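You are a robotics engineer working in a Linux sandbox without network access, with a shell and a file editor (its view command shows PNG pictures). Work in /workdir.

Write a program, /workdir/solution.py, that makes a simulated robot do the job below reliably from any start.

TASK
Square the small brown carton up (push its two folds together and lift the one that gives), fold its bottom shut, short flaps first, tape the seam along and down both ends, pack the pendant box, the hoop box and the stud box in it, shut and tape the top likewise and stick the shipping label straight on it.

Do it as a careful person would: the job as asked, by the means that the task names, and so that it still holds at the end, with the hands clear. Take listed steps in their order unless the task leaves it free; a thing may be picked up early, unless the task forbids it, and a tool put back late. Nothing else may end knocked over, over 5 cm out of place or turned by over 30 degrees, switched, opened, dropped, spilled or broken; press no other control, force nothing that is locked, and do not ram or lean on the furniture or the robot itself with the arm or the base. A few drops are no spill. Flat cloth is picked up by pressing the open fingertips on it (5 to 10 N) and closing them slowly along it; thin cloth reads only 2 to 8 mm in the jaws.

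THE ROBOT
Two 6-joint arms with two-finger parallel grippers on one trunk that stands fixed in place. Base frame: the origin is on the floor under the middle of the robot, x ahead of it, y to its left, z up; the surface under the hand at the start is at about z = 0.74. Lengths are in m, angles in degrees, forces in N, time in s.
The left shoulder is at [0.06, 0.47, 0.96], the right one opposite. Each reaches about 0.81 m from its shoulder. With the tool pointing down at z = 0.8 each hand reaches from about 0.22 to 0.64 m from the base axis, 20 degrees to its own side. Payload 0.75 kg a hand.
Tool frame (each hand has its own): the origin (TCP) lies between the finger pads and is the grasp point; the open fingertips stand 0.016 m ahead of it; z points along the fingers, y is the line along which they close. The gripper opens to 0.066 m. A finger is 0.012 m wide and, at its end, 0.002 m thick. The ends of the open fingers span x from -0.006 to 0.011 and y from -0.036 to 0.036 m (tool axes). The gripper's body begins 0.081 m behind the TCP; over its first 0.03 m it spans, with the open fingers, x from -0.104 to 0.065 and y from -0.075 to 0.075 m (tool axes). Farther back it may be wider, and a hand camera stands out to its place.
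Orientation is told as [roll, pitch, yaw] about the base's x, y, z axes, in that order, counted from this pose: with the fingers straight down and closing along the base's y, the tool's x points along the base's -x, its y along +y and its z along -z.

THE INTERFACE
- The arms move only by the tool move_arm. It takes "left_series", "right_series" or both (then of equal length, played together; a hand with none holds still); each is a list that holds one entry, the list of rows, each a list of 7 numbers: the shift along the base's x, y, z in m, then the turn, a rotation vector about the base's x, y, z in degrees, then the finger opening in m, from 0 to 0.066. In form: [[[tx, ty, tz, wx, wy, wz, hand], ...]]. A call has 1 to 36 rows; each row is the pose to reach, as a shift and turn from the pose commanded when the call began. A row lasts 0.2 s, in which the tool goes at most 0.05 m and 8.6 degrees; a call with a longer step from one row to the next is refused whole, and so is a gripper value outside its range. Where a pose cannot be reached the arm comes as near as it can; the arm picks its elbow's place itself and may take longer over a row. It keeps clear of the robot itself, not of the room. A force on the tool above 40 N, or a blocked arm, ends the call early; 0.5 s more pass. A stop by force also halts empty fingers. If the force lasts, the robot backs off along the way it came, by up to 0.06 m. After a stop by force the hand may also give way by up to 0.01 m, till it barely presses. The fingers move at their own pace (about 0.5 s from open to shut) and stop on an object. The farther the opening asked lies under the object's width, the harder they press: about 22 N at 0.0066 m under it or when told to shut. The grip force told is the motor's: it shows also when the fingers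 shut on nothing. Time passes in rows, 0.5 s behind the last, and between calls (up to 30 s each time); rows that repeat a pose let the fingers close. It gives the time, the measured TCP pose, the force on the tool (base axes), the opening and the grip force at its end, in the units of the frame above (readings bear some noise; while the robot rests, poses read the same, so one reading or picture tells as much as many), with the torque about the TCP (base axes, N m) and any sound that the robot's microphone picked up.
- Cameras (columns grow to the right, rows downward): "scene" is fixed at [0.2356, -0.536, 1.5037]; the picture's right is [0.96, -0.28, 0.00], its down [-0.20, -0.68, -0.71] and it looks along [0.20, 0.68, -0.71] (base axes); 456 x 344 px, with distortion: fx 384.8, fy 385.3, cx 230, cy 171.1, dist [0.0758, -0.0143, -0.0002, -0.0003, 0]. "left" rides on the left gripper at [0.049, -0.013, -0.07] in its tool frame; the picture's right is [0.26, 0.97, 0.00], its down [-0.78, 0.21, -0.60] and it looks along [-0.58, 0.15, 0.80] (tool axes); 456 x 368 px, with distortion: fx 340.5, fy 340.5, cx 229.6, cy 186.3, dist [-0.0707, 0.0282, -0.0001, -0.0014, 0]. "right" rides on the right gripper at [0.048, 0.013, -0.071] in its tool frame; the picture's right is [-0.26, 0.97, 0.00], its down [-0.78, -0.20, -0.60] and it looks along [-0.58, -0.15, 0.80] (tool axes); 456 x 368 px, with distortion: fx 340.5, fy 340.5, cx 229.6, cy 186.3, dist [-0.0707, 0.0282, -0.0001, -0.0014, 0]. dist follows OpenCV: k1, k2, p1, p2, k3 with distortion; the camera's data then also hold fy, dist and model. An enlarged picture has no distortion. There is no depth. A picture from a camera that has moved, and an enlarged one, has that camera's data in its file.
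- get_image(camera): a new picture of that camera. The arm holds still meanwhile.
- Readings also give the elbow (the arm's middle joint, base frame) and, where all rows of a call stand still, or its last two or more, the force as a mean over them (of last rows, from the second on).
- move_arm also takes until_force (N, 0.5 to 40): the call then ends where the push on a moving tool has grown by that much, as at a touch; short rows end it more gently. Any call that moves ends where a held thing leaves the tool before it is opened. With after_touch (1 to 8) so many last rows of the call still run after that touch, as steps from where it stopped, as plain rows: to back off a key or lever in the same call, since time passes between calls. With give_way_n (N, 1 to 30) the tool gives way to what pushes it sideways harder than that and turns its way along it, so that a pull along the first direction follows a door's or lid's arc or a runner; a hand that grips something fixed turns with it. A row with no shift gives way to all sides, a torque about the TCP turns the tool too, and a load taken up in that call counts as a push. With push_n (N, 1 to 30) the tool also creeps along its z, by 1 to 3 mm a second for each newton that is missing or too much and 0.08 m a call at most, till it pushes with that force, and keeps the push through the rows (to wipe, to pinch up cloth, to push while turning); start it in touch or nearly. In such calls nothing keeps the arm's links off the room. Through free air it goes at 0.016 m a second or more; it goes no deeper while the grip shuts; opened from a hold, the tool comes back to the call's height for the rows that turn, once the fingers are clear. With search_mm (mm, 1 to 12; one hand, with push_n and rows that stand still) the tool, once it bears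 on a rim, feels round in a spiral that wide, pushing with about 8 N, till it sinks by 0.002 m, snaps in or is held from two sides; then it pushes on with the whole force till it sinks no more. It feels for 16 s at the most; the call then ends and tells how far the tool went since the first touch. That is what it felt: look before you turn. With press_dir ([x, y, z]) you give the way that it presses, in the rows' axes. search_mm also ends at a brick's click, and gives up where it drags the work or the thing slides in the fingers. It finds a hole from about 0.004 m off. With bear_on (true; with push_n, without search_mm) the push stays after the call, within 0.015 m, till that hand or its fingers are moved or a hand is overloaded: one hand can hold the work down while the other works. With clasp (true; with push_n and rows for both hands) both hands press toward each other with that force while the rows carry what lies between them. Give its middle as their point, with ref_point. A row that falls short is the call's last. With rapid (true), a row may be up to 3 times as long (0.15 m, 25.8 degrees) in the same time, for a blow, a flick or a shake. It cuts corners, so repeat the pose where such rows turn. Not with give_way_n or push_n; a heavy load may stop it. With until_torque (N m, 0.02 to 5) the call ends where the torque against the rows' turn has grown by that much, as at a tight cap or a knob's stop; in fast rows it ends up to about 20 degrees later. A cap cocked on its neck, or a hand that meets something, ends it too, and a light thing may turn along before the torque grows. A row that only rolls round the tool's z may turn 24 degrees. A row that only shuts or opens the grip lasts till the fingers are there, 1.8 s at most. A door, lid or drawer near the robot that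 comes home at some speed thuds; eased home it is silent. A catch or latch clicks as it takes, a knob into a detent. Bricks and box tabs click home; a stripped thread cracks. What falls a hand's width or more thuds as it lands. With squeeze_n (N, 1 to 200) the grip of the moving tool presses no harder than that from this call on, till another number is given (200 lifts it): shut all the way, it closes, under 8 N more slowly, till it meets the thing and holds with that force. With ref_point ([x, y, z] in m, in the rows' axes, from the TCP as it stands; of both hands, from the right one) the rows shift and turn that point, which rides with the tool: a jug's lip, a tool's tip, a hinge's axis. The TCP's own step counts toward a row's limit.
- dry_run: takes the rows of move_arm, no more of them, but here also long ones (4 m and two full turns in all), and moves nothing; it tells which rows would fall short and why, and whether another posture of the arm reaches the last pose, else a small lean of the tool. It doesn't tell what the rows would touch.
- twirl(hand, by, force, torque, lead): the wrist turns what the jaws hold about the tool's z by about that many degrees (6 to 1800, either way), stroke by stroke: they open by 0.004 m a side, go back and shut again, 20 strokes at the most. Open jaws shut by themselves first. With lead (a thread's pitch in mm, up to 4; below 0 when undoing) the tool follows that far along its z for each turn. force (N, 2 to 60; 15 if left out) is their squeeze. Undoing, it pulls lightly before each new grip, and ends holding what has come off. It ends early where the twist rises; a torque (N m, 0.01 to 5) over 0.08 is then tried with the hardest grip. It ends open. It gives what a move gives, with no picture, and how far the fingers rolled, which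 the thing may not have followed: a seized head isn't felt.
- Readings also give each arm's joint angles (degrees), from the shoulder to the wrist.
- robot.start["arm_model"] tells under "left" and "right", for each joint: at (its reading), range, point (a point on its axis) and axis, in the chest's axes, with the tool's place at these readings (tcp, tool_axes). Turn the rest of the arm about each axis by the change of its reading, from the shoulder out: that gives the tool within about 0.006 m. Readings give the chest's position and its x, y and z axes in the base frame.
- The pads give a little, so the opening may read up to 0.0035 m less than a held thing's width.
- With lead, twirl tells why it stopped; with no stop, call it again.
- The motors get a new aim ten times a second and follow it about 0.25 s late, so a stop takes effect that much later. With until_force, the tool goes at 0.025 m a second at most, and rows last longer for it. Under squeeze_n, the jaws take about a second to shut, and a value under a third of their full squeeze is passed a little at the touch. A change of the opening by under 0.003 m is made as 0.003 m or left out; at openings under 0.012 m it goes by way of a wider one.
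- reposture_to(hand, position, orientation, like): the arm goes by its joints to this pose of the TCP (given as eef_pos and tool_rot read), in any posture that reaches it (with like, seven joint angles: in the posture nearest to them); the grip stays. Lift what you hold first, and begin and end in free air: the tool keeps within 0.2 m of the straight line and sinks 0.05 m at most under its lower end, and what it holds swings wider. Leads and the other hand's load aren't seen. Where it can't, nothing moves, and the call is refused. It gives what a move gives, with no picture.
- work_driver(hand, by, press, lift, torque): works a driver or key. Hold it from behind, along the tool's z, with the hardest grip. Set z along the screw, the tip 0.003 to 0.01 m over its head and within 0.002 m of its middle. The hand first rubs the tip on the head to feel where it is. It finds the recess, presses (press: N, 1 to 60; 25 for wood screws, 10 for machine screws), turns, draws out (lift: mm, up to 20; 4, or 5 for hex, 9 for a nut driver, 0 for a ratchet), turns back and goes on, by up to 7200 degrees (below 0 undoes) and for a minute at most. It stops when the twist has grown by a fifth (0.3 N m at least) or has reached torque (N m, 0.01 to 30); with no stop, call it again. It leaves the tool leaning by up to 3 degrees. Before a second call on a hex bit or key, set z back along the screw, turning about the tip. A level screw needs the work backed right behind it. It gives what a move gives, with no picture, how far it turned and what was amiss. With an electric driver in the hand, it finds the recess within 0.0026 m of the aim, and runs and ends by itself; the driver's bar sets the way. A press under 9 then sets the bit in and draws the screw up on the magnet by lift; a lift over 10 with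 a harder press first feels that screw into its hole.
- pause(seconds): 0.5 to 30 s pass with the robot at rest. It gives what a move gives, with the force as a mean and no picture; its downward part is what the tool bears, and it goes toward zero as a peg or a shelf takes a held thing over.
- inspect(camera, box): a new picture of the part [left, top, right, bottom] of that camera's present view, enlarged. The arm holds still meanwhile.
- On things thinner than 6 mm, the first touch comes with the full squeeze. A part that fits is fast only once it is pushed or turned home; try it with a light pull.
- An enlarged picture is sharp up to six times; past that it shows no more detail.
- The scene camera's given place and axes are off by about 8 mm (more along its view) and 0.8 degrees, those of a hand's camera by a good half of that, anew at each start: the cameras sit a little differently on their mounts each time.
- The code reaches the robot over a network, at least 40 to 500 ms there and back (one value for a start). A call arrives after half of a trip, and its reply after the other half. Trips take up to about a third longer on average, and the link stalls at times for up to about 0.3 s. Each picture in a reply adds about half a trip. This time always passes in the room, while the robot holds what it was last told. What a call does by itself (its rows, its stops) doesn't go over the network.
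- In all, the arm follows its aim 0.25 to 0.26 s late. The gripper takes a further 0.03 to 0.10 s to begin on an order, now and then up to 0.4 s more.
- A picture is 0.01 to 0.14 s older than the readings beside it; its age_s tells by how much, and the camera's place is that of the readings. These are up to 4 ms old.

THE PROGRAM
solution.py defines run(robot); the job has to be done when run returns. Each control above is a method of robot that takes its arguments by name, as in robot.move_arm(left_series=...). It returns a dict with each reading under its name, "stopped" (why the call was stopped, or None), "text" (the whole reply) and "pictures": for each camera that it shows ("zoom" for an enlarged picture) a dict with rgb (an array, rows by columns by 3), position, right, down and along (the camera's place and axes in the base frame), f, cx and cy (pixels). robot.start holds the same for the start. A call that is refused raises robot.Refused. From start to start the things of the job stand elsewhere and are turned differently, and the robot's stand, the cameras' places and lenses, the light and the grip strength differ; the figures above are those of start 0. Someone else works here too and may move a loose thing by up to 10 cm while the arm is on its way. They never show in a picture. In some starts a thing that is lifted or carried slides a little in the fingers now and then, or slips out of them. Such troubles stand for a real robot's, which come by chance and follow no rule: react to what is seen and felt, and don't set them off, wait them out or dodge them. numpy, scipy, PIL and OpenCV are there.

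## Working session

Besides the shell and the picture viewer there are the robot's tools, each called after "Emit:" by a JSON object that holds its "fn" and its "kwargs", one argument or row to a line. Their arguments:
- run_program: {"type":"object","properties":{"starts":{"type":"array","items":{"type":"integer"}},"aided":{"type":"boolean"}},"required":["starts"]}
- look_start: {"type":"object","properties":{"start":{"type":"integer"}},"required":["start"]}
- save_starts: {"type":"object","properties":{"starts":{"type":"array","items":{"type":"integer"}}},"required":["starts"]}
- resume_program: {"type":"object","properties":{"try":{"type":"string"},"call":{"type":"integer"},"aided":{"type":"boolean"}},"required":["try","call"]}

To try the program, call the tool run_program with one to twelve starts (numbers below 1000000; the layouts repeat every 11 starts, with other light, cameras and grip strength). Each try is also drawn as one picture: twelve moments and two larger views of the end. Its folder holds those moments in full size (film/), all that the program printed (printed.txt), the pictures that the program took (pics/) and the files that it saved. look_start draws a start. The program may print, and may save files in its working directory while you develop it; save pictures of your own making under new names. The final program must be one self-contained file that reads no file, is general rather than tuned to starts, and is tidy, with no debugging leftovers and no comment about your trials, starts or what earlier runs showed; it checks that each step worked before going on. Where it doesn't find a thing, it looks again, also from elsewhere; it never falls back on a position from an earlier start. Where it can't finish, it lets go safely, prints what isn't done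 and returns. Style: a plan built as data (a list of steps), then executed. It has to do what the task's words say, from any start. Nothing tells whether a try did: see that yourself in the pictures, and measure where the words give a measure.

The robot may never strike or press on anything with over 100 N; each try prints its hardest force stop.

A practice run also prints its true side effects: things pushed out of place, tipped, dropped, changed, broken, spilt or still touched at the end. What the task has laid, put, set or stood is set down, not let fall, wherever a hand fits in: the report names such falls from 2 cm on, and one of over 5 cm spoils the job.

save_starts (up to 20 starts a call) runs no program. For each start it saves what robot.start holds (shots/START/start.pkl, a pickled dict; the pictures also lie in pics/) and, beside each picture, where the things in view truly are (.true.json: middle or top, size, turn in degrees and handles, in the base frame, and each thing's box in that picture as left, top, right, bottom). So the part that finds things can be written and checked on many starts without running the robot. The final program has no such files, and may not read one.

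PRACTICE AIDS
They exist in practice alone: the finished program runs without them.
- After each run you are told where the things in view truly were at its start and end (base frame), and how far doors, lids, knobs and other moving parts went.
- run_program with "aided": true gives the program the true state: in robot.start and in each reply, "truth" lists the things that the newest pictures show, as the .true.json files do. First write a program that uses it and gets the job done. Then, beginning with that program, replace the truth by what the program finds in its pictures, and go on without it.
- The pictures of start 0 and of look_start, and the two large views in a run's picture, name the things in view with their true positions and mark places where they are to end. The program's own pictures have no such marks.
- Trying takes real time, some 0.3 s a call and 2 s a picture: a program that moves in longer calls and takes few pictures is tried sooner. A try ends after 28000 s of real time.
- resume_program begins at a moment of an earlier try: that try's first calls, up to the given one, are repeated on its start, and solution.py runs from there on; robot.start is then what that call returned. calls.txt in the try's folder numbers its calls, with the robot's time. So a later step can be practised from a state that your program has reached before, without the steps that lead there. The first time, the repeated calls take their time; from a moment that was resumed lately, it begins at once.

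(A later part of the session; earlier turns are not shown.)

```bash
cd /workdir && cat src/e_job.py && cat dev/x.py && cat dev/aid.py
```

```text
# ---------------------------------------------------------------- looking and reaching

PARK = {'left': np.array([0.0, -40, 135, 0, 75, 0]), 'right': np.array([-50.0, -40, 135, 0, 75, 0])}
# Postures from which the hand cameras see the table from many sides.
LOOKS = np.array([[82, -10, 138, -85, 57, -25], [28, 17, 82, 7, 76, -80], [25, 4, 96, 9, 57, -117],
                  [6, 17, 97, -108, -88, -146], [6, -2, 140, 101, 69, 16], [87, 28, 80, 110, -64, 41],
                  [86, 43, 61, 108, -93, 87], [85, -9, 139, 89, -64, 149], [51, 46, 37, 8, 86, 122],
                  [59, 36, 58, -3, 81, 78]], float)
SIGHT = unit([-0.43, 0, 0.89])      # the way in which a hand camera looks past the fingers


class Bench:
    """Knows where the things are, and gets the hands to them."""

    def __init__(self, robot):
        self.bot = Bot(robot)
        self.left, self.right = self.hands = self.bot.hands
        self.eyes = Eyes(self.bot)
        self.boxes = {name: Box(name) for name in BOX_HUES}
        self.label, self.gun, self.blank, self.carton = Label('label'), Gun('tape gun'), Blank('carton'), Carton('carton')

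    def park(self, *hands):
        for hand in hands or self.hands:
            if abs(hand.q - PARK[hand.side]).max() > 3:
                self.bot.move_joints(hand, PARK[hand.side])

    def put_back(self, hand):
        """Sets down what a hand holds, the way it was taken up."""
        (above, *lift), posture = hand.taken
        self.bot.move_joints(hand, posture)
        hand.load, hand.taken = NOTHING, None
        self.bot.go(hand, *lift[-2::-1], step=0.008)
        self.bot.grip(hand, above[2])
        self.bot.fly(hand, above, step=0.015)

    def let_go(self):
        """Draws the hands back from wherever they are, puts back what they hold and parks them."""
        for hand in self.hands:
            hand.halt()
            if hand.width < 0.01 and hand.taken:
                hand.load, hand.taken = NOTHING, None
            if hand.pos[2] < TABLE + 0.27:
                back = -0.04 * at_height(hand.R[:, 2], 0) ** 3
                with contextlib.suppress(Failed):
                    self.bot.fly(hand, (hand.p + back + 0.02 * UP,),
                                 (at_height(hand.p + back, max(hand.p[2] + 0.06, TABLE + 0.23)),), step=0.012)
        for hand in self.hands:
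            with contextlib.suppress(Failed):
                if hand.taken:
                    self.put_back(hand)
                self.park(hand)

    def survey(self):
        """Looks at the table from many sides, which tells the errors of joints and cameras, and finds all things."""
        blocks = self.bot.blocks
        blocks.update(things=Block((0.6, 0), (0.9, 1.4), TABLE + 0.11), back=Block((0.85, 0), (0.56, 1.4), 1.1),
                      wall=Block((0.5, 0.83), (1, 0.4), 1.6))
        for hand in self.hands:
            self.bot.hop(hand, hand.q - [0, 2, 0, 0, 0, 0])
        self.park()
        views = [self.eyes.zoom(np.array([x, y, LID]), 0.17) for x, y in ((.42, -.1), (.42, .15), (.42, .4), (.62, .2))]
        views = [view for view in views if view]
        for hand in self.hands:
            for q in LOOKS:
                self.bot.move_joints(hand, q)
                views.append(self.eyes.look(hand))
            self.park(hand)
        self.eyes.calibrate(views)
        self.note_room(likeness(views, GRID + TABLE * UP, WOOD, True))
        things = [*self.boxes.values(), self.label, self.gun, self.blank]
        doubtful = [thing for thing in things if not thing.update(views, near=False) or thing.quality < thing.enough + 0.08]
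        if doubtful:
            views += self.scan()
        for thing in things:
            if thing in doubtful and not thing.update(views, near=False):
                raise Failed(f'the {thing.name} is not to be seen')
            self.note(thing)
        del blocks['things'], blocks['back']
        blocks['wall'] = Block((0.5, self.gun.values[1] + 0.335), (1, 0.4), 1.6)
        self.lane = np.array([max(self.edge + 0.075, 0.315), -0.3])
        self.queue = sorted(self.boxes, key=lambda name: norm(self.boxes[name].values[:2] - self.lane))

    def note_room(self, wood):
        """Has the arms keep clear of what stands round the bare part of the table, given a map of where wood shows."""
        blocks, front = self.bot.blocks, bare_up_to(wood, 0.4, -0.65, -0.3)
        blocks['leaflet'] = Block((bare_up_to(wood, 0.5, 0.25, 0.38) + 0.25, 0.275), (0.4, 0.35), 1.1)
        blocks['display'] = Block([(front + 0.2, -0.65), (front + 0.27, -0.65)], (0.4, 0.6), np.array([TABLE + 0.05, 1.1]))
        self.edge = table_edge(wood)

    def note(self, thing):
        """Has the arms keep clear of a thing."""
        along, yaw = thing.axes[:, 0], thing.values[2]
        if isinstance(thing, Box):
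            block = Block(thing.centre, BOX[:2], LID, yaw)
        elif thing is self.label:
            block = Block(thing.centre + 0.026 * along, (0.142, 0.12), LABEL_LEVEL, yaw)
        elif thing is self.gun:
            middles = thing.centre + np.array([(-0.12, -0.027, 0), (0, 0, 0), (0.08, -0.04, 0)]) @ thing.axes.T
            block = Block(middles, [(0.14, 0.03), (0.112, 0.112), (0.1, 0.08)], thing.level - np.array([0.01, 0, 0]), yaw)
        elif thing is self.blank:
            run, rise = 2 * HALF_WIDE * toward(thing.values[3])[:2]
            block = Block(thing.centre + run / 2 * along, (0.21 + abs(run), 0.24), TABLE + 2 * CARD + rise, yaw)
        else:
            block = Block(thing.centre, (0.208, 0.158), thing.level + 0.008 + FLAP * cos(thing.folds.min()), yaw)
        self.bot.blocks[thing.name] = block

    def glance(self, thing):
        """Pictures of a thing from all cameras that face it."""
        views = [self.eyes.zoom(thing.centre, thing.radius)]
        for hand in self.hands:
            ray = (thing.centre - hand.pos) @ hand.rot - LENS * [1, hand.sign, 1]
            if 0.1 < norm(ray) < 0.6 and unit(ray) @ (LENS_AXES[:, 2] * [1, hand.sign, 1]) > cos(28):
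                views.append(self.eyes.look(hand))
        views = [view for view in views if view]
        for view, hand in itertools.product(views, self.hands):
            middles, radii = hand.balls(hand.q_read + hand.offset)
            view.cover(middles[0, len(GRIPPER):-6], radii[len(GRIPPER):-6])
        return views

    def peer(self, hand, point, aside=0, leans=(0, 15, -15, 30)):
        """Holds a hand's camera over a place, if it can."""
        course = heading(point - hand.shoulder)
        for lean, distance, swing in itertools.product(leans, (0.28, 0.22), (aside, aside / 2, -20, 20)):
            axes = tilt(course + swing, lean)
            pose = point - axes @ (distance * SIGHT + LENS), axes, OPEN
            q = self.bot.posture_for(hand, [pose], margin=0.03)
            if q is not None and self.bot.apart(hand, q)[0] > 0.05:
                self.bot.travel(hand, [pose])
                return True
        return False

    def peers(self, thing, hands, aside=0):
        """Pictures of a thing from those hands that can be held over it, one after the other."""
        views = []
        for hand in hands:
            if self.peer(hand, thing.centre, aside):
                views.append(self.eyes.look(hand))
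                self.park(hand)
        return views

    def overview(self, thing):
        """Pictures of a thing with no arm over it: from the scene camera, and from a hand if the arms hide it from that."""
        views = self.glance(thing)
        points = corners_of(thing.shape(thing.values))
        if not any((view.shows(view.project(points)) & ~view.at(view.arms, view.project(points))).mean() > 0.7 for view in views):
            views += self.peers(thing, self.hands)
        return views

    def scan(self):
        """Pictures of the whole table from above."""
        views = []
        for hand in self.hands:
            for x, y in ((0.4, 0.55), (0.4, 0.4), (0.35, 0.15), (0.5, 0.1)):
                if self.peer(hand, np.array([x, hand.sign * y, LID]), -20):
                    views.append(self.eyes.look(hand))
            self.park(hand)
        return views

    def seek(self, thing, free=None):
        """Looks for a thing from elsewhere, with the hands that are free."""
        free, views = self.hands if free is None else free, []
        for aside in (0, 40, -40) if free else ():
            self.park(*free)
            views += [self.eyes.zoom(thing.centre, thing.radius + 0.1)] * (aside == 0) + self.peers(thing, free, aside)
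            if thing.update([view for view in views if view]):
                return
        if len(free) < 2 or not thing.update([view for view in views if view] + self.scan(), near=False):
            raise Failed(f'the {thing.name} is not to be seen')

    def find(self, thing, free=None):
        """Looks where a thing is now."""
        if not thing.update(self.glance(thing)):
            self.seek(thing, free)
        self.note(thing)

    def choose(self, route, options, ignore=()):
        """The first option, a hand and what else a route takes, with which that hand can go the route."""
        return next((option for option in options if self.bot.posture_for(option[0], route(*option), ignore) is not None), None)

    def line_up(self, thing, go, free=None):
        """Has go() bring the hands near a thing, and again till they are near where it is seen from there."""
        sought = False
        for _ in range(4):
            go()
            before = thing.values
            if thing.update(self.glance(thing)) or sought:
                self.note(thing)
                if norm(thing.values[:2] - before[:2]) < 0.025 and abs(wrap(thing.values[2] - before[2], 180)) < 12:
                    return go()
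            else:
                self.seek(thing, free)
                self.note(thing)
                sought = True
        raise Failed(f'the {thing.name} does not stay where it is seen')

    def approach(self, thing, route, options, ignore=(), free=None):
        """Brings a hand to the start of a route at a thing. Gives the hand and the route."""
        def go():
            option = self.choose(route, options, (thing.name, *ignore))
            if option is None:
                raise Failed(f'no hand gets at the {thing.name}')
            self.bot.travel(option[0], route(*option), (thing.name, *ignore))
            return option[0], route(*option)

        return self.line_up(thing, go, free)

    def drag(self, thing, hands, spot, top, moves):
        """Presses the spread fingertips on a spot of a thing and draws it along the table.
        The moves tell the spot's shift in x and y and the turn, from the start on; it makes as many as the arm can."""
        def route(hand, count, lean, way):
            axes = tilt(thing.values[2] + way, lean)
            tip = at_height(thing.centre + thing.axes @ spot, top + 0.003)
            return [by_tip(tip + 0.09 * UP + 0.03 * axes[:, 0], axes, OPEN), by_tip(tip, axes),
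                    *[by_tip(tip + at_height(move, 0), spin(move[2]) @ axes) for move in moves[:count]]]

        options = itertools.product(hands, range(len(moves), 0, -1), (0, 12, 24), (0, 180) if thing is self.blank else (90, -90))
        before = thing.centre
        hand, (_, start, *path) = self.approach(thing, route, list(options), ['table', *self.boxes])
        if norm(thing.centre - before) > 0.025:
            return
        legs = np.diff([start[0], *[pose[0] for pose in path]], axis=0)
        self.bot.fly(hand, (start[0] + 0.012 * UP,))
        self.bot.go(hand, start, step=0.006)
        self.bot.go(hand, start, start, start, *path[:-1], (path[-1][0] + 0.004 * unit(legs[-1]), path[-1][1]),
                    step=max(0.012, norm(legs).sum() / 26), push_n=7)
        self.bot.shift(hand, 0.05 * UP, step=0.02)
        self.bot.hop(hand, hand.q - [0, 4, 0, 0, 0, 0])
        move = moves[len(path) - 1]
        shift = at_height(move, 0) + (np.eye(3) - spin(move[2])) @ thing.axes @ spot
        thing.values = thing.values + np.r_[shift[:2], move[2], np.zeros(len(thing.values) - 3)]
        self.note(thing)
UNTIL=99
"""practice aids: truth, marks, logs"""
import pickle, sys, glob, os, time, traceback
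import numpy as np
np.set_printoptions(precision=3,suppress=True,linewidth=190)
for f in sorted(glob.glob('/workdir/src/[a-y]_*.py')): exec(compile(open(f).read(),f,'exec'))
from scipy.optimize import least_squares
class Dev: quiet=False; n=0; truth={}; gauge=(0,np.zeros(3)); data=[]; job=None; use_truth=(); finds=0; keep=True; verbose=(); show=(); tell=repr
def to_kin(t):
    t=dict(t); M=spin(Dev.gauge[0])
    for k in ('centre','top','pivot','handles'):
        if k in t: t[k]=np.array(t[k])@M.T+Dev.gauge[1]
    if 'axis' in t: t['axis']=M@t['axis']
    if 'yaw' in t: t['yaw']+=Dev.gauge[0]
    return t
def T_(name): return to_kin(Dev.truth[name])
_call=Bot.call
def call(s,name,**a):
    try: r=_call(s,name,**a)
    except Failed as e: print('   refused',Dev.n,name,str(e)[-60:],np.round(a.get('position',0),3),np.round(a.get('like',0))); raise
    Dev.n+=1
    for t in r.get('truth') or []: Dev.truth[t['name'].replace('small brown ','')]=dict(t,n=Dev.n)
    for l in r['text'].split('\n'):
        if l and 'left_eef_pos' in r and not l.startswith(('left_','right_','time_s','chest','left joints allow','right joints allow','stopped: None','stops so far','taken')): print('   #',Dev.n,l[:130])
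    return r
Bot.call=call
Hand.__repr__=lambda s:f"{s.side[0]} {s.pos} lag {np.round(s.lag*1000).astype(int)} F {np.round(s.force).astype(int)} w {s.width:.4f}"
def carton_from(truth):
    E={k[7:]:v for k,v in truth.items() if k.startswith('carton ') and 'pivot' in v}
    phi=[(180-v['now'] if k=='back wall' else v['now']) for k,v in E.items() if 'wall' in k]
    phi=phi[0] if phi else 90.
    c,s=cos(phi),sin(phi); a=np.array([0.1,0,0]); b=0.075*np.array([c,0,s]); v=np.array([0,1.,0]); n=np.array([s,0,-c])
    M={'right wall':(a-b,-v),'back wall':(a+b,-v),'left wall':(b-a,-v)}
    for nm,sg in (('bottom',-1),('top',1)):
        M[f'front {nm} flap']=(-b+sg*0.0457*v-[0,0,0.0015],sg*a/0.1); M[f'back {nm} flap']=(b+sg*0.0457*v+[0,0,0.002],-sg*a/0.1)
        M[f'left {nm} flap']=(-a+sg*0.0418*v-0.002*n,-sg*b/0.075); M[f'right {nm} flap']=(a+sg*0.0418*v+0.002*n,sg*b/0.075)
    P=np.array([M[k][0] for k in E]); Q=np.array([E[k]['pivot'] for k in E])
    R=Rotation.align_vectors(np.vstack([Q-Q.mean(0),[0.03*np.array(E[k]['axis']) for k in E]]),np.vstack([P-P.mean(0),[0.03*M[k][1] for k in E]]))[0].as_matrix()
    return Q.mean(0)-R@P.mean(0),R,phi,{k:v['now'] for k,v in E.items() if 'flap' in k}
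def true_carton():
    n=max(v['n'] for k,v in Dev.truth.items() if k.startswith('carton') and 'pivot' in v)
    return carton_from({k:to_kin(v) for k,v in Dev.truth.items() if v['n']>=n-2})
def true_values(th):
    if isinstance(th,Box): t=T_(th.name); return np.r_[t['centre'][:2],th.values[2]+wrap(t['yaw']-th.values[2],180)]
    if isinstance(th,Label): t=T_('shipping label'); return np.r_[t['centre'][:2],th.values[2]+wrap(t['yaw']+90-th.values[2],180)]
    if isinstance(th,Gun): t=T_('red tape gun'); return np.r_[(t['centre']+spin(t['yaw'])@[.0335,.01,0])[:2],t['yaw']]
    o,R,phi,fl=true_carton()
    if isinstance(th,Blank): return np.r_[(o-R@(0.075*np.array([cos(phi),0,sin(phi)])))[:2],heading(R[:,0]),phi]
    end='top' if R[2,1]>0 else 'bottom'; su=np.sign(R[:,0]@th.axes[:,0]); sn=np.sign(R[:,2]@np.cross(UP,su*R[:,0]))
    names=['left','right'][::int(su)]+['front','back'][::int(sn)]
    return np.r_[o[:2],heading(su*R[:,0]),phi if su*sn>0 else 180-phi,[fl.get(f'{k} {end} flap',np.nan) for k in names]]
def C(tag='',look=True):
    """prints the true state of the carton"""
    if 'FAKE' in globals(): return
    if look and not Dev.quiet: Dev.job.bot.call('get_image',camera='scene')
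    try: o,R,phi,fl=true_carton()
    except Exception: return print('  ',tag,'no truth')
    tip=np.degrees(np.arccos(abs(R[2]).max())); print(f" {tag} c",o,f'yaw {heading(R[:,0]):.0f}'+f' tip {tip:.0f}'*int(tip>1.5)+f' phi {phi:.0f}',' '.join(f"{k[0]}{k.split()[1][0].replace('b','B')}:{v:.0f}" for k,v in sorted(fl.items()) if abs(v)>2.5))
def Z(point,radius):
    if 'FAKE' not in globals(): Dev.job.eyes.zoom(np.array(point),radius)
def flat(v): return {k:(x.side if k=='hand' and x else x) for k,x in v.__dict__.items() if k not in('tones','slopes','hues')}
def watch(cls):
    inner=cls.update
    def update(th,views,*a,**k):
        before=dict(th.__dict__); t=time.process_time(); ok=inner(th,views,*a,**k)
        try: tv=true_values(th)
        except Exception: tv=None
        Dev.finds+=1
        if Dev.keep and len(views)<10: pickle.dump(dict(cls=type(th).__name__,before=before,views=[flat(v) for v in views],true=tv,found=th.values),open(f'find_{Dev.finds:03d}.pkl','wb'))
        if len(views)<10:
            e='' if tv is None else np.round(np.nan_to_num(np.r_[(th.values-tv)[:2]*1000,wrap((th.values-tv)[2:])])).astype(int).tolist()
            print(f"  f{Dev.finds} {th.name[:6]} {''.join(v.hand.side[0] if v.hand else 's' for v in views)} q{th.quality:.2f}{'' if ok else ' NOT FOUND'}",th.values[:2],np.round(th.values[2:]).astype(int).tolist(),'err',e,f'{time.process_time()-t:.0f}s')
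        if type(th).__name__ in Dev.use_truth and tv is not None: th.values=np.where(np.isnan(tv),th.values,tv); return True
        return ok
    cls.update=update
if 'FAKE' not in globals():
    watch(Thing); Label.update=(lambda u:lambda th,*a,**k:(u(th,*a,**k),len(a[0])<10 and Dev.truth and print('   refined',(th.values-true_values(th))*[1000,1000,1]))[0])(Label.update); _rf=Carton.read_fold
    def rf(th,v,k,*a):
        _rf(th,v,k,*a)
        try: print(f'  fold {k}: {th.folds[k]:.0f} true {true_values(th)[4+k]:.0f}')
        except Exception: print(f'  fold {k}: {th.folds[k]:.0f}')
    Carton.read_fold=rf
_play=Bot.play
def play_(s,tracks,*a,**o):
    ok=_play(s,tracks,*a,**o)
    st=[f for f in traceback.extract_stack() if '/src/' in f.filename]; names={f.name for f in st}
    if names&set(Dev.verbose) and not names&{"touch","feel","settle","travel"} and 'FAKE' not in globals():
        f=[f for f in st if '/a_' not in f.filename][-1]; C(f'{Dev.n} {f.name[:6]}:{f.lineno} '+' '.join(map(Dev.tell,tracks))+' |')
    return ok
Bot.play=play_
_hop=Bot.hop; _mj=Bot.move_joints
def mj(s,h,goal):
    n=Dev.n; t=time.process_time(); q=h.q; _mj(s,h,goal)
    if time.process_time()-t>0.3 and 'plan' in Dev.show: print('   plan',[f.name for f in traceback.extract_stack() if '/src/' in f.filename][:2],h.side,q.round(),goal.round(),Dev.n-n,'hops %.1fs'%(time.process_time()-t))
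Bot.move_joints=mj
def after(cls,name):
    inner=getattr(cls,name)
    def f(s,h,*a,**k):
        n=Dev.n; r=inner(s,h,*a,**k)
        if {f.name for f in traceback.extract_stack()}&set(Dev.verbose): C(f'{Dev.n} {name}({Dev.n-n}) {h} |')
        return r
    setattr(cls,name,f)
after(Bot,'touch'); after(Job,'feel'); after(Bot,'settle')
_pl=View.place
def pl(v,e):
    if not any(v is w for w in Dev.views): Dev.views=Dev.views[-3:]+[v]
    return _pl(v,e)
View.place=pl; Dev.views=[]
def draw(views,solids,name):
    out=[]
    for v in views:
        im=cv2.resize(v.rgb,None,fx=1.5,fy=1.5,interpolation=cv2.INTER_CUBIC)
        for p in v.project(Edges(solids,v.eye,0.003).points(corners_of(solids))): cv2.circle(im,tuple(((p+.5)*1.5-.5).clip(-999,9999).round().astype(int)),1,(0,255,255),-1)
        out.append(cv2.copyMakeBorder(im,0,560-im.shape[0],0,0,0))
    cv2.imwrite(f'{name}_{Dev.n}.png',np.hstack(out)[...,::-1]); pickle.dump([flat(v) for v in views],open(f'{name}_{Dev.n}.pkl','wb'))
def G_(tag=''):
    """prints where the roller truly is"""
    if 'FAKE' in globals() or not Dev.truth: return
    J=Dev.job; hub,A=J.held_gun(); t=T_('red tape gun'); c=t['centre']; h=t['handles'][0]
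    def res(x):
        R=turn(x)@A
        return np.r_[(c+R@[-0.0934,-0.017,0]-h)/0.0005,(np.degrees(np.arccos(R[2,2]))-t['tilt'])/0.4,wrap(heading(R[:,0])-t['yaw'])*np.hypot(R[0,0],R[1,0])/0.5,x/4]
    x=least_squares(res,np.zeros(3),loss='soft_l1').x; G=turn(x)@A; r=c+G@(ROLLER+[.0335,.01,0]); K=J.carton
    print('  ',tag,'roller',np.round(1000*(r-K.centre-0.006*UP)@K.axes).astype(int),'err',np.round(1000*(hub+A@ROLLER-r)@K.axes).astype(int),(-x@K.axes).round().astype(int),'th %.0f'%atan(G[:,0]@K.axes[:,0],-G[2,0]),'axis u,z',np.degrees(G[:,2]@K.axes)[[0,2]].round().astype(int))
if hasattr(Job,'sight_gun'):
    _sg=Job.sight_gun
    def sg(s,v,sp):
        if 'FAKE' in globals(): return
        if len(v)>1 and not Dev.quiet:
            keep=s.gun_grip
            for w in v: _sg(s,[w],sp); G_('only %s'%('r' if w.hand else 's')); s.hold_gun(*keep)
        _sg(s,v,sp); draw(v,placed(GUN,*s.held_gun()),'gun'); G_('sight grip %s tau %.0f'%(s.gun_grip[0],atan(s.gun_grip[1][0,2],-s.gun_grip[1][2,2])))
    _tg=Job.take_gun
    def tg(s):
        _tg(s)
        if 'FAKE' not in globals() and not Dev.quiet: s.eyes.look(s.left); G_('taken, grip %.0f'%s.left.reading('grip_force'))
    Job.take_gun=tg; Job.sight_gun=sg; _roll=Job.roll
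    def roll(s,*a):
        heard=_roll(s,*a)
        if Dev.quiet: hub,A=s.held_gun(); print('  ',Dev.n,np.round(a[-1],3),'F',s.left.force.round(),'est',np.round(1000*s.roller()).astype(int),'th %.0f'%atan(A[:,0]@s.carton.axes[:,0],-A[2,0]),'aside %.0f'%(1000*s.aside),repr(heard))
        elif 'roll' in Dev.show and 'FAKE' not in globals(): Z(s.on_carton(a[-1][0]*.8,0,0.05),0.2); G_(f'{Dev.n} {np.round(a[-1],3)} F {s.left.force.round()}'); s.hold and print('      right',s.right)
        return heard
    Job.roll=roll
KEYS=('command','way','sag','w','p','R','q','offset','load','taken')
def freeze(x):
    if isinstance(x,(Thing,Block)): return ('obj',type(x).__name__,dict(x.__dict__))
    if isinstance(x,Hand): return ('hand',x.side)
    if isinstance(x,dict): return {k:freeze(v) for k,v in x.items()}
    if isinstance(x,tuple): return tuple(map(freeze,x))
    return x
def thaw(x,job):
    if isinstance(x,tuple) and x and isinstance(x[0],str) and x[0]=='obj': o=object.__new__(globals()[x[1]]); o.__dict__.update(x[2]); return o
    if isinstance(x,tuple) and x and isinstance(x[0],str) and x[0]=='hand': return getattr(job,x[1])
    if isinstance(x,dict): return {k:thaw(v,job) for k,v in x.items()}
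    if isinstance(x,tuple): return tuple(thaw(v,job) for v in x)
    return x
def key(last): return '%.2f_%.4f_%.4f'%(last['time_s'],last['left_eef_pos'][0],last['right_eef_pos'][1])
def mark(job,k):
    pickle.dump(dict(k=k,dev={a:getattr(Dev,a) for a in('n','truth','gauge','finds')},errors=job.eyes.errors,blocks=freeze(B.blocks),job=freeze({a:v for a,v in job.__dict__.items() if a not in('bot','eyes','hands','left','right')}),**{h.side:{a:getattr(h,a) for a in KEYS} for h in B.hands}),open(f'mark_{k:02d}_{key(B.last)}.pkl','wb'))
def restore(job,f):
    d=pickle.load(open(f,'rb')); d['dev']['n']+=Dev.n
    for a,v in d['dev'].items(): setattr(Dev,a,v)
    job.__dict__.update(thaw(d['job'],job)); job.bot.blocks=thaw(d['blocks'],job); job.eyes.errors=d['errors']; job.eyes.whole.place(d['errors'])
    for h in job.hands:
        h.__dict__.update(d[h.side])
        if not len(h.load): h.load=NOTHING
    for b in job.bot.blocks.values(): b.centre=np.atleast_2d(b.centre)[:,:2]; b.axes=b.axes[:2,:2]
    for n,b in job.boxes.items(): b.hue=BOX_HUES[n]
    job.left.taken=job.left.taken or (getattr(job,'gun_taken',None) if len(job.left.load) else None)
    return d['k']+1
def set_gauge(job):
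    th=[*job.boxes.values(),job.label,job.gun,job.blank]; P=np.array([true_values(t) for t in th[:5]]); Q=np.array([t.values[:2] for t in th[:5]]); P=P[:,:2]
    a,b=P-P.mean(0),Q-Q.mean(0); ang=atan((a[:,0]*b[:,1]-a[:,1]*b[:,0]).sum(),(a*b).sum()); Dev.gauge=ang,np.r_[Q.mean(0)-spin(ang)[:2,:2]@P.mean(0),0]
    print('gauge %.1f'%ang,Dev.gauge[1],*[f'| {t.name[:4]} q{t.quality:.2f} {1000*norm((t.values-true_values(t))[:2]):.0f}mm {wrap((t.values-true_values(t))[2]):.0f}d' for t in th])
def run(robot):
    if 'FAKE' in globals(): return run_(robot)
    out=sys.stdout; sys.stdout=open('log.txt','w',buffering=1)
    try: run_(robot)
    finally: sys.stdout=out; print(*[l[:200] for l in open('log.txt').read().split('\n') if l.startswith(('STOP','RETRY','END'))],sep='\n')
def run_(robot):
    job=Dev.job=Job(robot); first=0
    if robot.start['time_s']>0 and 'FAKE' not in globals():
        me=np.array([float(x) for x in key(robot.start).split('_')]); F=sorted(glob.glob('/workdir/runs/*/mark_[0-9]*.pkl'))[::-1]
        D=[abs((np.array([float(x) for x in f[:-4].split('_')[-3:]])-me)*[1,300,300]).sum() for f in F]
        print('resumed',F[int(np.argmin(D))][14:36],'%.2f'%min(D)); first=restore(job,F[int(np.argmin(D))]); first=FIRST or first
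    k=first; tries={}
    while k<min(len(STEPS),UNTIL+1):
        try: getattr(job,STEPS[k][1])(*STEPS[k][2:])
        except Exception as e:
            st=STEPS[k][0]; tries[st]=tries.get(st,0)+1; end=not isinstance(e,Failed) or tries[st]>=Dev.attempts or 'FAKE' in globals()
            print('STOP' if end else 'RETRY',Dev.n,STEPS[k][1:],repr(e)[:130],*[f'{os.path.basename(f.filename)[0]}:{f.lineno}' for f in traceback.extract_tb(e.__traceback__)[1:] if '/src/' in f.filename]); C()
            if end: return
            job.let_go()
            k=[s[0] for s in STEPS].index(st); continue
        if k==0:
            if Dev.truth: set_gauge(job)
            print('edge %.3f'%job.edge,'tip',job.label.tip[:2],'leaflet %.2f display %.2f'%(job.bot.blocks['leaflet'].centre[0,0]-.25,job.bot.blocks['display'].centre[0,0]-.2))
        mark(job,k)
        if STEPS[k][1] in('pack','stick_label') and 'FAKE' not in globals() and Dev.truth: C(); (B_ if STEPS[k][1]=='pack' else L_)()
        k+=1
    print('END t %.0f'%job.bot.last['time_s'])
STEPS=[(n,*s) for n,(w,ss) in enumerate(PLAN) for s in ss]; Dev.attempts=3
def S_(name,nth=0): return [k for k,s in enumerate(STEPS) if s[1]==name][nth]
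UNTIL=99; FIRST=None
def why(bot,hand,poses,ignore=(),margin=0.008):
    dense=densify([(poses[0][0],poses[0][1],0)],[poses],0.03,8)[0]; qs=hand.postures(*poses[0][:2])
    if not qs: print('   why: no ik at first pose',poses[0][0])
    for q in qs:
        path=np.array(hand.follow(q,dense)); m,r=hand.balls(path)
        c={n:(round(1000*d.min()),*map(int,np.unravel_index(d.argmin(),d.shape))) for n,b in bot.blocks.items() if n not in ignore for d in [b.distance(m)-r] if d.min()<margin}
        print('   why:',hand.side,len(path),'of',len(dense),'q',path.min(0).round(),path.max(0).round(),c)
_tr=Bot.travel
def tr(s,h,poses,*a):
    if s.posture_for(h,poses,*a) is None: why(s,h,poses,*a)
    return _tr(s,h,poses,*a)
Bot.travel=tr
_ap=Bench.approach
def ap(s,thing,route,options,ignore=(),**k):
    if 'why' in Dev.show and s.choose(route,options,(thing.name,*ignore)) is None:
        for o in options[:4]: why(s.bot,o[0],route(*o),(thing.name,*ignore))
    return _ap(s,thing,route,options,ignore,**k)
Bench.approach=ap
def B_(tag=''):
    """prints the boxes in the carton's axes"""
    if 'FAKE' in globals(): return
    J=Dev.job; K=J.carton
    print('  ',tag,*[f"| {n[:4]} {np.round(1000*((t['centre']-at_height(K.centre,TABLE))@K.axes)).astype(int)} y{wrap(t['yaw']-K.values[2]-90,180):.0f} t{t['tilt']} a{Dev.n-t['n']}" for n in J.boxes for t in [T_(n)] if norm((t['centre']-K.centre)[:2])<.2])
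def L_(tag=''):
    if 'FAKE' in globals(): return
    K=Dev.job.carton; t=T_('shipping label'); print('  ',tag,'label',np.round(1000*(t['centre']-K.centre-.006*UP)@K.axes).astype(int),'yaw %.1f'%wrap(t['yaw']+90-K.values[2],180),t['tilt'],t.get('foot_top_z'),'a',Dev.n-t['n'])
if 'FAKE' not in globals():
    _un=Job.unevenness
    def un(s): r=_un(s); print('   uneven %.2f'%r); return r
    Job.unevenness=un
```

```bash
cd /workdir && cat src/a_motion.py
```

```text
import contextlib
import copy
import functools
import itertools
import re

import cv2
import numpy as np
from scipy.sparse import coo_matrix
from scipy.sparse.csgraph import connected_components
from scipy.spatial.transform import Rotation

# ---------------------------------------------------------------- geometry

TABLE = 0.74
X, Y, UP = np.eye(3)
DOWN = np.diag([-1.0, 1.0, -1.0])   # the tool's axes with the fingers straight down
OPEN = 0.066                        # widest opening of the fingers
TIP = 0.016                         # the fingertips stand this far ahead of the TCP


class Failed(Exception):
    """A step did not work out."""


def turn(vector):
    return Rotation.from_rotvec(np.radians(vector)).as_matrix()


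def turn_of(matrix):
    return np.degrees(Rotation.from_matrix(matrix).as_rotvec())


def spin(angle):
    c, s = cos(angle), sin(angle)
    return np.array([[c, -s, 0], [s, c, 0], [0, 0, 1]])


def pitch(angle):
    c, s = cos(angle), sin(angle)
    return np.array([[c, 0, s], [0, 1, 0], [-s, 0, c]])


def cos(angle):
    return np.cos(np.radians(angle))


def sin(angle):
    return np.sin(np.radians(angle))


def atan(y, x):
    return np.degrees(np.arctan2(y, x))


def wrap(angle, period=360):
    return (angle + period / 2) % period - period / 2


def norm(vector):
    return np.linalg.norm(vector, axis=-1)


def unit(vector):
    return np.asarray(vector, float) / norm(vector)[..., None]


def heading(vector):
    return atan(vector[1], vector[0])


def toward(angle):
    return np.array([cos(angle), sin(angle), 0])


def at_height(point, z):
    return np.array([point[0], point[1], z])


def arc(angle, along, radius):
    """The point at that angle above a level direction."""
    return radius * (cos(angle) * along + sin(angle) * UP)


def frame(z, x):
    z = unit(z)
    x = unit(x - z * (x @ z))
    return np.column_stack([x, np.cross(z, x), z])


def tilt(course, lean, roll=0):
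    """The tool leaning from straight down to point along a course; roll 0 has the camera below."""
    return spin(course) @ pitch(-lean) @ DOWN @ spin(roll)


def by_tip(tip, axes, opening=None):
    """The pose that puts the fingertips at a place."""
    return tip - TIP * axes[:, 2], axes, opening


# ---------------------------------------------------------------- arms

JOINTS = [0, 1, 3, 4, 5, 6]                         # the readings that belong to real joints
UPPER_ARM, FOREARM, WRIST = (0.0596, 0.3), 0.3, 0.1997
LAG = np.array([.25, .68, .55, .22, .18, .35])      # degrees that friction holds each joint back
STIFFNESS = np.array([55, 300, 265, 48, 48, 10])  # N m for each radian
# Balls that fill the hand, in the tool's axes: x, y, z and radius. The first six move with the fingers.
GRIPPER = np.array([(0, 0, .008, .008), (0, 0, .008, .008), (.004, -.002, -.022, .012), (.004, .002, -.022, .012),
                    (.008, -.007, -.052, .015), (.008, .007, -.052, .015), (0, -.057, -.095, .02), (0, .057, -.095, .02),
                    (0, 0, -.1, .035), (.046, 0, -.082, .022), (-.095, 0, -.118, .026), (-.055, 0, -.135, .022),
                    (0, 0, -.15, .036), (0, 0, -.2, .04)])
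NOTHING = np.zeros((0, 4))


class Hand:
    """One arm. p, R, w and q are what is wanted of it, pos and rot where it truly is."""

    def __init__(self, bot, side):
        self.bot, self.side = bot, side
        self.sign = 1 if side == 'left' else -1
        model = bot.last['arm_model'][side]
        self.shoulder = np.add(model['point'][1], bot.last['chest position'])
        self.limits = np.array(model['range'])[JOINTS] + [2, -2]
        self.offset = np.zeros(6)       # true joint angles less their readings
        self.sag = np.zeros(6)          # readings less the command, at rest
        self.way = np.zeros(6)          # the sense in which each joint last turned
        self.load = NOTHING             # balls that fill what the hand holds
        self.taken = None               # the poses by which it took up a box or the gun, and its joint angles at the last
        self.w = float(np.clip(self.width, 0, OPEN))
        self.halt()

    def reading(self, name):
        return np.array(self.bot.last[f'{self.side}_{name}'])

    @property
    def width(self):
        return self.reading('gripper_width')

    @property
    def force(self):
        return self.reading('ft_force')

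    @property
    def q_read(self):
        return self.reading('joint angles')[JOINTS]

    @property
    def pose_read(self):
        return self.reading('eef_pos'), Rotation.from_euler('xyz', self.reading('tool_rot'), True).as_matrix() @ DOWN

    @property
    def pos(self):
        return self.pose_read[0] + self.fk(self.q_read + self.offset)[0] - self.fk(self.q_read)[0]

    @property
    def rot(self):
        return self.fk(self.q_read + self.offset)[1]

    @property
    def lag(self):
        return self.pos - self.p

    def chain(self, q):
        base = spin(-self.sign * q[0])
        elbow = self.shoulder + base @ pitch(q[1]) @ [UPPER_ARM[0], 0, UPPER_ARM[1]]
        fore = base @ pitch(q[1] + q[2])
        return elbow, elbow + FOREARM * fore[:, 2], fore @ spin(-self.sign * q[3]) @ pitch(q[4]) @ spin(-self.sign * q[5])

    def fk(self, q):
        _, wrist, axes = self.chain(q)
        return wrist + WRIST * axes[:, 2], axes

    def postures(self, p, axes):
        """The joint angles that reach a pose."""
        d = p - WRIST * axes[:, 2] - self.shoulder
        upper, kink = np.hypot(*UPPER_ARM), atan(*UPPER_ARM)
        c = (d @ d - upper ** 2 - FOREARM ** 2) / (2 * upper * FOREARM)
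        if not -0.88 < c < 0.995:
            return []
        bend = np.degrees(np.arccos(c))
        lift = atan(np.hypot(d[0], d[1]), d[2]) - atan(FOREARM * sin(bend), upper + FOREARM * c) - kink
        m = (spin(heading(d)) @ pitch(lift + bend + kink)).T @ axes
        a, b, g = atan(m[1, 2], m[0, 2]), atan(np.hypot(m[0, 2], m[1, 2]), m[2, 2]), atan(m[2, 1], -m[2, 0])
        both = [np.array([-self.sign * heading(d), lift, bend + kink,
                          wrap(k - self.sign * a), s * b, wrap(k - self.sign * g)]) for k, s in ((0, 1), (180, -1))]
        return [q for q in both if np.all((q > self.limits[:, 0]) & (q < self.limits[:, 1]))]

    def follow(self, q, poses):
        """The joint angles along a path, as far as the arm gets without a change of posture."""
        path = []
        for pose in poses:
            near = [s for s in self.postures(pose[0], pose[1]) if abs(s - q).max() < 50]
            if not near:
                break
            q = near[0]
            path.append(q)
        return path

    def pressing(self, pose, force, point):
        """The pose to aim at, so that the soft arm stands at a pose and pushes with a force at a point."""
        q = min(self.postures(*pose[:2]), key=lambda q: abs(q - self.q).max(), default=None)
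        if q is None:
            return pose
        lever = (point - pose[0]) @ pose[1]
        moved = np.array([p + axes @ lever for p, axes in map(self.fk, q + np.degrees(np.eye(6) / 1000))])
        return (*self.fk(q + np.degrees(1000 * (moved - point) @ force / STIFFNESS)), *pose[2:])

    def balls(self, q):
        """Balls that fill the forearm, the hand and its load: their middles for each row of joint angles, and radii."""
        q = np.atleast_2d(q) * [-self.sign, 1, 1, -self.sign, 1, -self.sign]
        upper, fore = (Rotation.from_euler('ZY', np.c_[q[:, 0], bend], True) for bend in (q[:, 1], q[:, 1] + q[:, 2]))
        elbow = self.shoulder + upper.apply([UPPER_ARM[0], 0, UPPER_ARM[1]])
        arm = elbow[:, None] + fore.apply(UP)[:, None] * np.linspace(0, FOREARM, 7)[:, None]
        held = np.vstack([GRIPPER, self.load]) + [0, 0, WRIST, 0]
        held[:6, 1] += np.tile([-0.5, 0.5], 3) * self.width
        axes = (fore * Rotation.from_euler('ZYZ', q[:, 3:], True)).as_matrix()
        hand = arm[:, -1:] + held[:, :3] @ axes.transpose(0, 2, 1)
        return np.concatenate([hand, arm[:, :-1]], 1), np.r_[held[:, 3], [0.035] * 6]

    def halt(self):
        """Takes the place where the arm stands for its command."""
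        self.command, self.way = self.pose_read, np.zeros(6)
        self.p, self.R, self.q = self.pos, self.rot, self.q_read + self.offset

    def aim(self, q, way):
        return q - self.offset + LAG * way - self.sag

    def trim(self):
        """At rest in free air, what is left between the wanted and the reached angles is sag."""
        if abs(self.q[4]) > 8:
            self.sag = np.clip(self.sag + self.q_read + self.offset - self.q, -4, 4)


def densify(start, poses, step, swing):
    """Fills in rows between poses for one or both hands; None keeps the value before."""
    now, rows = list(start), []
    for k in range(max(map(len, poses))):
        goals = [[a if b is None else b for a, b in itertools.zip_longest(c, track[min(k, len(track) - 1)])]
                 for c, track in zip(now, poses)]
        turns = [turn_of(g[1] @ c[1].T) for c, g in zip(now, goals)]
        n = max(max(norm(g[0] - c[0]) / step, norm(t) / swing) for c, g, t in zip(now, goals, turns))
        n = max(1, int(np.ceil(n - 1e-6)))
        for f in np.arange(1, n + 1) / n:
            rows.append([(c[0] + (g[0] - c[0]) * f, turn(t * f) @ c[1], c[2] + (g[2] - c[2]) * f)
                         for c, g, t in zip(now, goals, turns)])
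        now = goals
    return list(zip(*rows))


class Block:
    """One or more upright boxes that the arms keep clear of."""

    def __init__(self, centre, size, top, yaw=0):
        self.centre, self.half, self.top, self.axes = np.atleast_2d(centre)[:, :2], np.array(size) / 2, top, spin(yaw)[:2, :2]

    def distance(self, points):
        beside = abs((points[..., None, :2] - self.centre) @ self.axes) - self.half
        return np.maximum(beside.max(-1), points[..., 2:] - self.top).min(-1)


class Bot:
    """Moves the two arms in true coordinates."""

    def __init__(self, robot):
        self.robot, self.last, self.heard = robot, robot.start, ''
        self.left, self.right = self.hands = Hand(self, 'left'), Hand(self, 'right')
        self.blocks = {'table': Block((1, 0), (1.7, 3), TABLE), 'stand': Block((0, 0), (0.356, 1.3), 0.833)}

    def call(self, name, **arguments):
        try:
            reply = getattr(self.robot, name)(**arguments)
        except self.robot.Refused as refusal:
            raise Failed(f'{name} is refused: {refusal}') from None
        if 'left_eef_pos' in reply:
            self.last = reply
        self.heard += ' '.join(re.findall(r'heard: (.*)', reply['text']))
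        return reply

    def play(self, tracks, step=0.035, swing=6.5, free=False, **options):
        """Takes one or both hands through poses (place, axes, opening)."""
        hands = list(tracks)
        dense = densify([(h.p, h.R, h.w) for h in hands], [tracks[h] for h in hands], step, swing)
        rows = {h: self.rows(h, poses) for h, poses in zip(hands, dense)}
        for first in range(0, len(dense[0]), 36):
            part = {h: rows[h][first:first + 36] for h in hands}
            series = {f'{h.side}_series': [[[*map(float, p - h.command[0]), *map(float, turn_of(R @ h.command[1].T)),
                                             float(np.clip(pose[2], 0, OPEN))] for (p, R), pose, *_ in part[h]]]
                      for h in hands}
            reply = self.call('move_arm', **series, **options)
            for h in hands:
                h.command, (h.p, h.R, h.w), h.q, h.way = part[h][-1]
            if reply['stopped'] or any('out of reach' in key for key in reply):
                row = re.search(r'row (\d+)', reply['stopped'] or '')
                for h in hands:
                    h.w = part[h][min(int(row[1]), len(part[h])) - 1 if row else -1][1][2]
                    h.halt()
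                raise Failed(reply['stopped'] or 'a hand falls short of its aim')
        if free:
            for h in hands:
                h.trim()

    @staticmethod
    def rows(hand, poses):
        path = hand.follow(hand.q, poses)
        if len(path) < len(poses):
            raise Failed(f'the {hand.side} hand cannot reach {np.round(poses[len(path)][0], 3)}')
        rows, last, way, (p, axes) = [], hand.q, hand.way, hand.command
        for pose, q in zip(poses, path):
            way, last = np.clip(way + (q - last) / 0.06, -1, 1), q
            goal = hand.fk(hand.aim(q, way))
            shift, swing = goal[0] - p, turn_of(goal[1] @ axes.T)
            p = p + shift * min(1, 0.049 / (norm(shift) + 1e-9))
            axes = turn(swing * min(1, 8.4 / (norm(swing) + 1e-9))) @ axes
            rows.append(((p, axes), pose, q, way))
        return rows

    def go(self, hand, *poses, **options):
        self.play({hand: poses}, **options)

    def fly(self, hand, *poses, **options):
        self.play({hand: poses}, free=True, **options)

    def shift(self, hand, vector, **options):
        self.go(hand, (hand.p + vector,), **options)

    def grip(self, hand, opening, **options):
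        self.go(hand, (None, None, opening), **options)

    def settle(self, goals, most=0.02):
        """Aims beyond the goals till the hands are truly there."""
        for _ in range(3):
            if max(norm(h.pos - goal) for h, goal in goals.items()) > 0.0015:
                self.play({h: [(goal + np.clip(h.p - h.pos, -most, most),)] for h, goal in goals.items()})

    def track(self, hand, poses, most=0.015, **options):
        """Goes from pose to pose, making up at each for what the hand fell short at the one before."""
        lead = np.zeros(3)
        for p, *rest in poses:
            self.go(hand, (p + lead, *rest), **options)
            lead = np.clip(lead - 0.8 * (hand.pos - p), -most, most)

    def clearance(self, hand, q, ignore=()):
        """For each row of joint angles, the distance from the things round the arm."""
        middles, radii = hand.balls(q)
        return np.min([block.distance(middles) - radii for name, block in self.blocks.items() if name not in ignore], (0, 2))

    def apart(self, hand, q):
        """For each row of joint angles, the distance from the other arm."""
        other = self.hands[hand is self.left]
        (middles, radii), (others, their_radii) = hand.balls(q), other.balls(other.q)
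        return (norm(middles[:, :, None] - others) - radii[:, None] - their_radii).min((1, 2))

    def posture_for(self, hand, poses, ignore=(), margin=0.008):
        """Joint angles at the first pose from which the arm can go through all poses, or None."""
        dense = densify([(poses[0][0], poses[0][1], 0)], [poses], 0.03, 8)[0]
        best = None, -np.inf
        for q in hand.postures(*poses[0][:2]):
            path = np.array(hand.follow(q, dense))
            if len(path) == len(dense) and self.clearance(hand, path, ignore).min() > margin:
                room = (np.minimum(path - hand.limits[:, 0], hand.limits[:, 1] - path) * [2, 2, 2, 1, 1, 1]).min()
                score = min(room, 20) + min(abs(path[:, 4]).min(), 15) - abs(q - hand.q).sum() / 40
                if room > 5 and path[:, 2].min() > 30 and score > best[1]:
                    best = q, score
        return best[0]

    def travel(self, hand, poses, ignore=(), margin=0.008):
        """Brings the hand through free air to the first of the poses, in a posture that suits them all."""
        goal = self.posture_for(hand, poses, ignore, margin)
        if goal is None:
            raise Failed(f'the {hand.side} hand has no posture for {np.round(poses[0][0], 3)}')
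        if len(poses[0]) > 2 and poses[0][2] is not None and abs(poses[0][2] - hand.w) > 0.002:
            self.grip(hand, poses[0][2])
        self.move_joints(hand, goal)

    def move_joints(self, hand, goal):
        """Goes by the joints, and by way of other postures where the direct way is not free.
        A hand with a load keeps it ahead of the robot and keeps pointing downward."""
        def room(q):
            middles = hand.balls(q)[0]
            rooms = [self.clearance(hand, q), self.apart(hand, q) - 0.01]
            if len(hand.load):
                rooms += [middles[:, 13, 2] - middles[:, 12, 2] + 0.015, middles[:, len(GRIPPER):-6, 0].min(1) - 0.16]
            return np.min(rooms, 0)

        def score(corners):
            path = np.vstack([np.linspace(a, b, int(abs(b - a).max() / 4) + 2) for a, b in zip(corners, corners[1:])])
            near_ends = [left + abs(path - end).max(1) / 1500 for left, end in zip(at_ends, corners[[0, -1]])]
            short = (room(path) - np.min(near_ends, 0).clip(max=0.03)).min()
            return min(short, 0) - abs(np.diff(corners, axis=0) * [1, 1, 1, 0.4, 0.6, 0.3]).sum() / 40000, short

        def search(count):
            line = corners = np.linspace(hand.q, goal, count + 2)
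            result = score(line)
            for number in range(900):
                trial = (line if number < 150 else corners).copy()
                trial[1:-1] += chance.normal(0, 1, (count, 6)) * [20, 20, 20, 30, 25, 30] * chance.choice([0.15, 0.4, 1.2])
                trial[1:-1] = np.clip(trial[1:-1], [max(best[[0, -1], 0].min() - 30, -60), -42, 30, -167, -97, -167],
                                      [min(best[[0, -1], 0].max() + 30, 110), best[[0, -1], 1].max() + 8, 150, 167, 100, 167])
                result, corners = max((result, corners), (score(trial), trial), key=lambda pair: pair[0])
                if number > 300 and result[1] >= 0:
                    break
            return result, corners

        at_ends, chance = room([hand.q, goal]) - 0.004, np.random.default_rng(0)
        best = np.array([hand.q, goal])
        result = score(best)
        for attempt in range(14):
            if result[1] >= -0.001 * attempt:
                break
            result, best = max((result, best), search(2 + attempt % 2), key=lambda pair: pair[0])
        if result[1] < -0.018:
            raise Failed(f'the {hand.side} arm finds no free way')
        for a, b in zip(best, best[1:]):
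            for q in np.linspace(a, b, int(abs(b - a).max() / 70) + 2)[1:]:
                self.hop(hand, q)
        hand.trim()

    def hop(self, hand, q):
        way = np.clip(hand.way + (q - hand.q) / 0.06, -1, 1)
        aim = np.clip(hand.aim(q, way), *hand.limits.T)
        p, axes = hand.fk(aim)
        try:
            self.call('reposture_to', hand=hand.side, position=p.tolist(), like=np.insert(aim, 2, 0).tolist(),
                      orientation=Rotation.from_matrix(axes @ DOWN).as_euler('xyz', True).tolist())
        except Failed:
            if abs(q - hand.q).max() < 12:
                return self.go(hand, hand.fk(q), step=0.015)
            self.hop(hand, (hand.q + q) / 2)
            return self.hop(hand, q)
        if self.last['stopped']:
            hand.halt()
            raise Failed(self.last['stopped'])
        hand.command, hand.q, hand.way = (p, axes), q, way
        hand.p, hand.R = hand.fk(q)

    def touch(self, hand, direction, distance):
        """Steps along a direction till something stands in the way."""
        push = -hand.force @ direction
        for _ in range(int(distance / 0.003)):
            before = hand.pos
            self.shift(hand, 0.003 * direction)
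            push, earlier = -hand.force @ direction, push
            if (hand.pos - before) @ direction < 0.0006 and push > earlier + 3:
                return True
        return False
```

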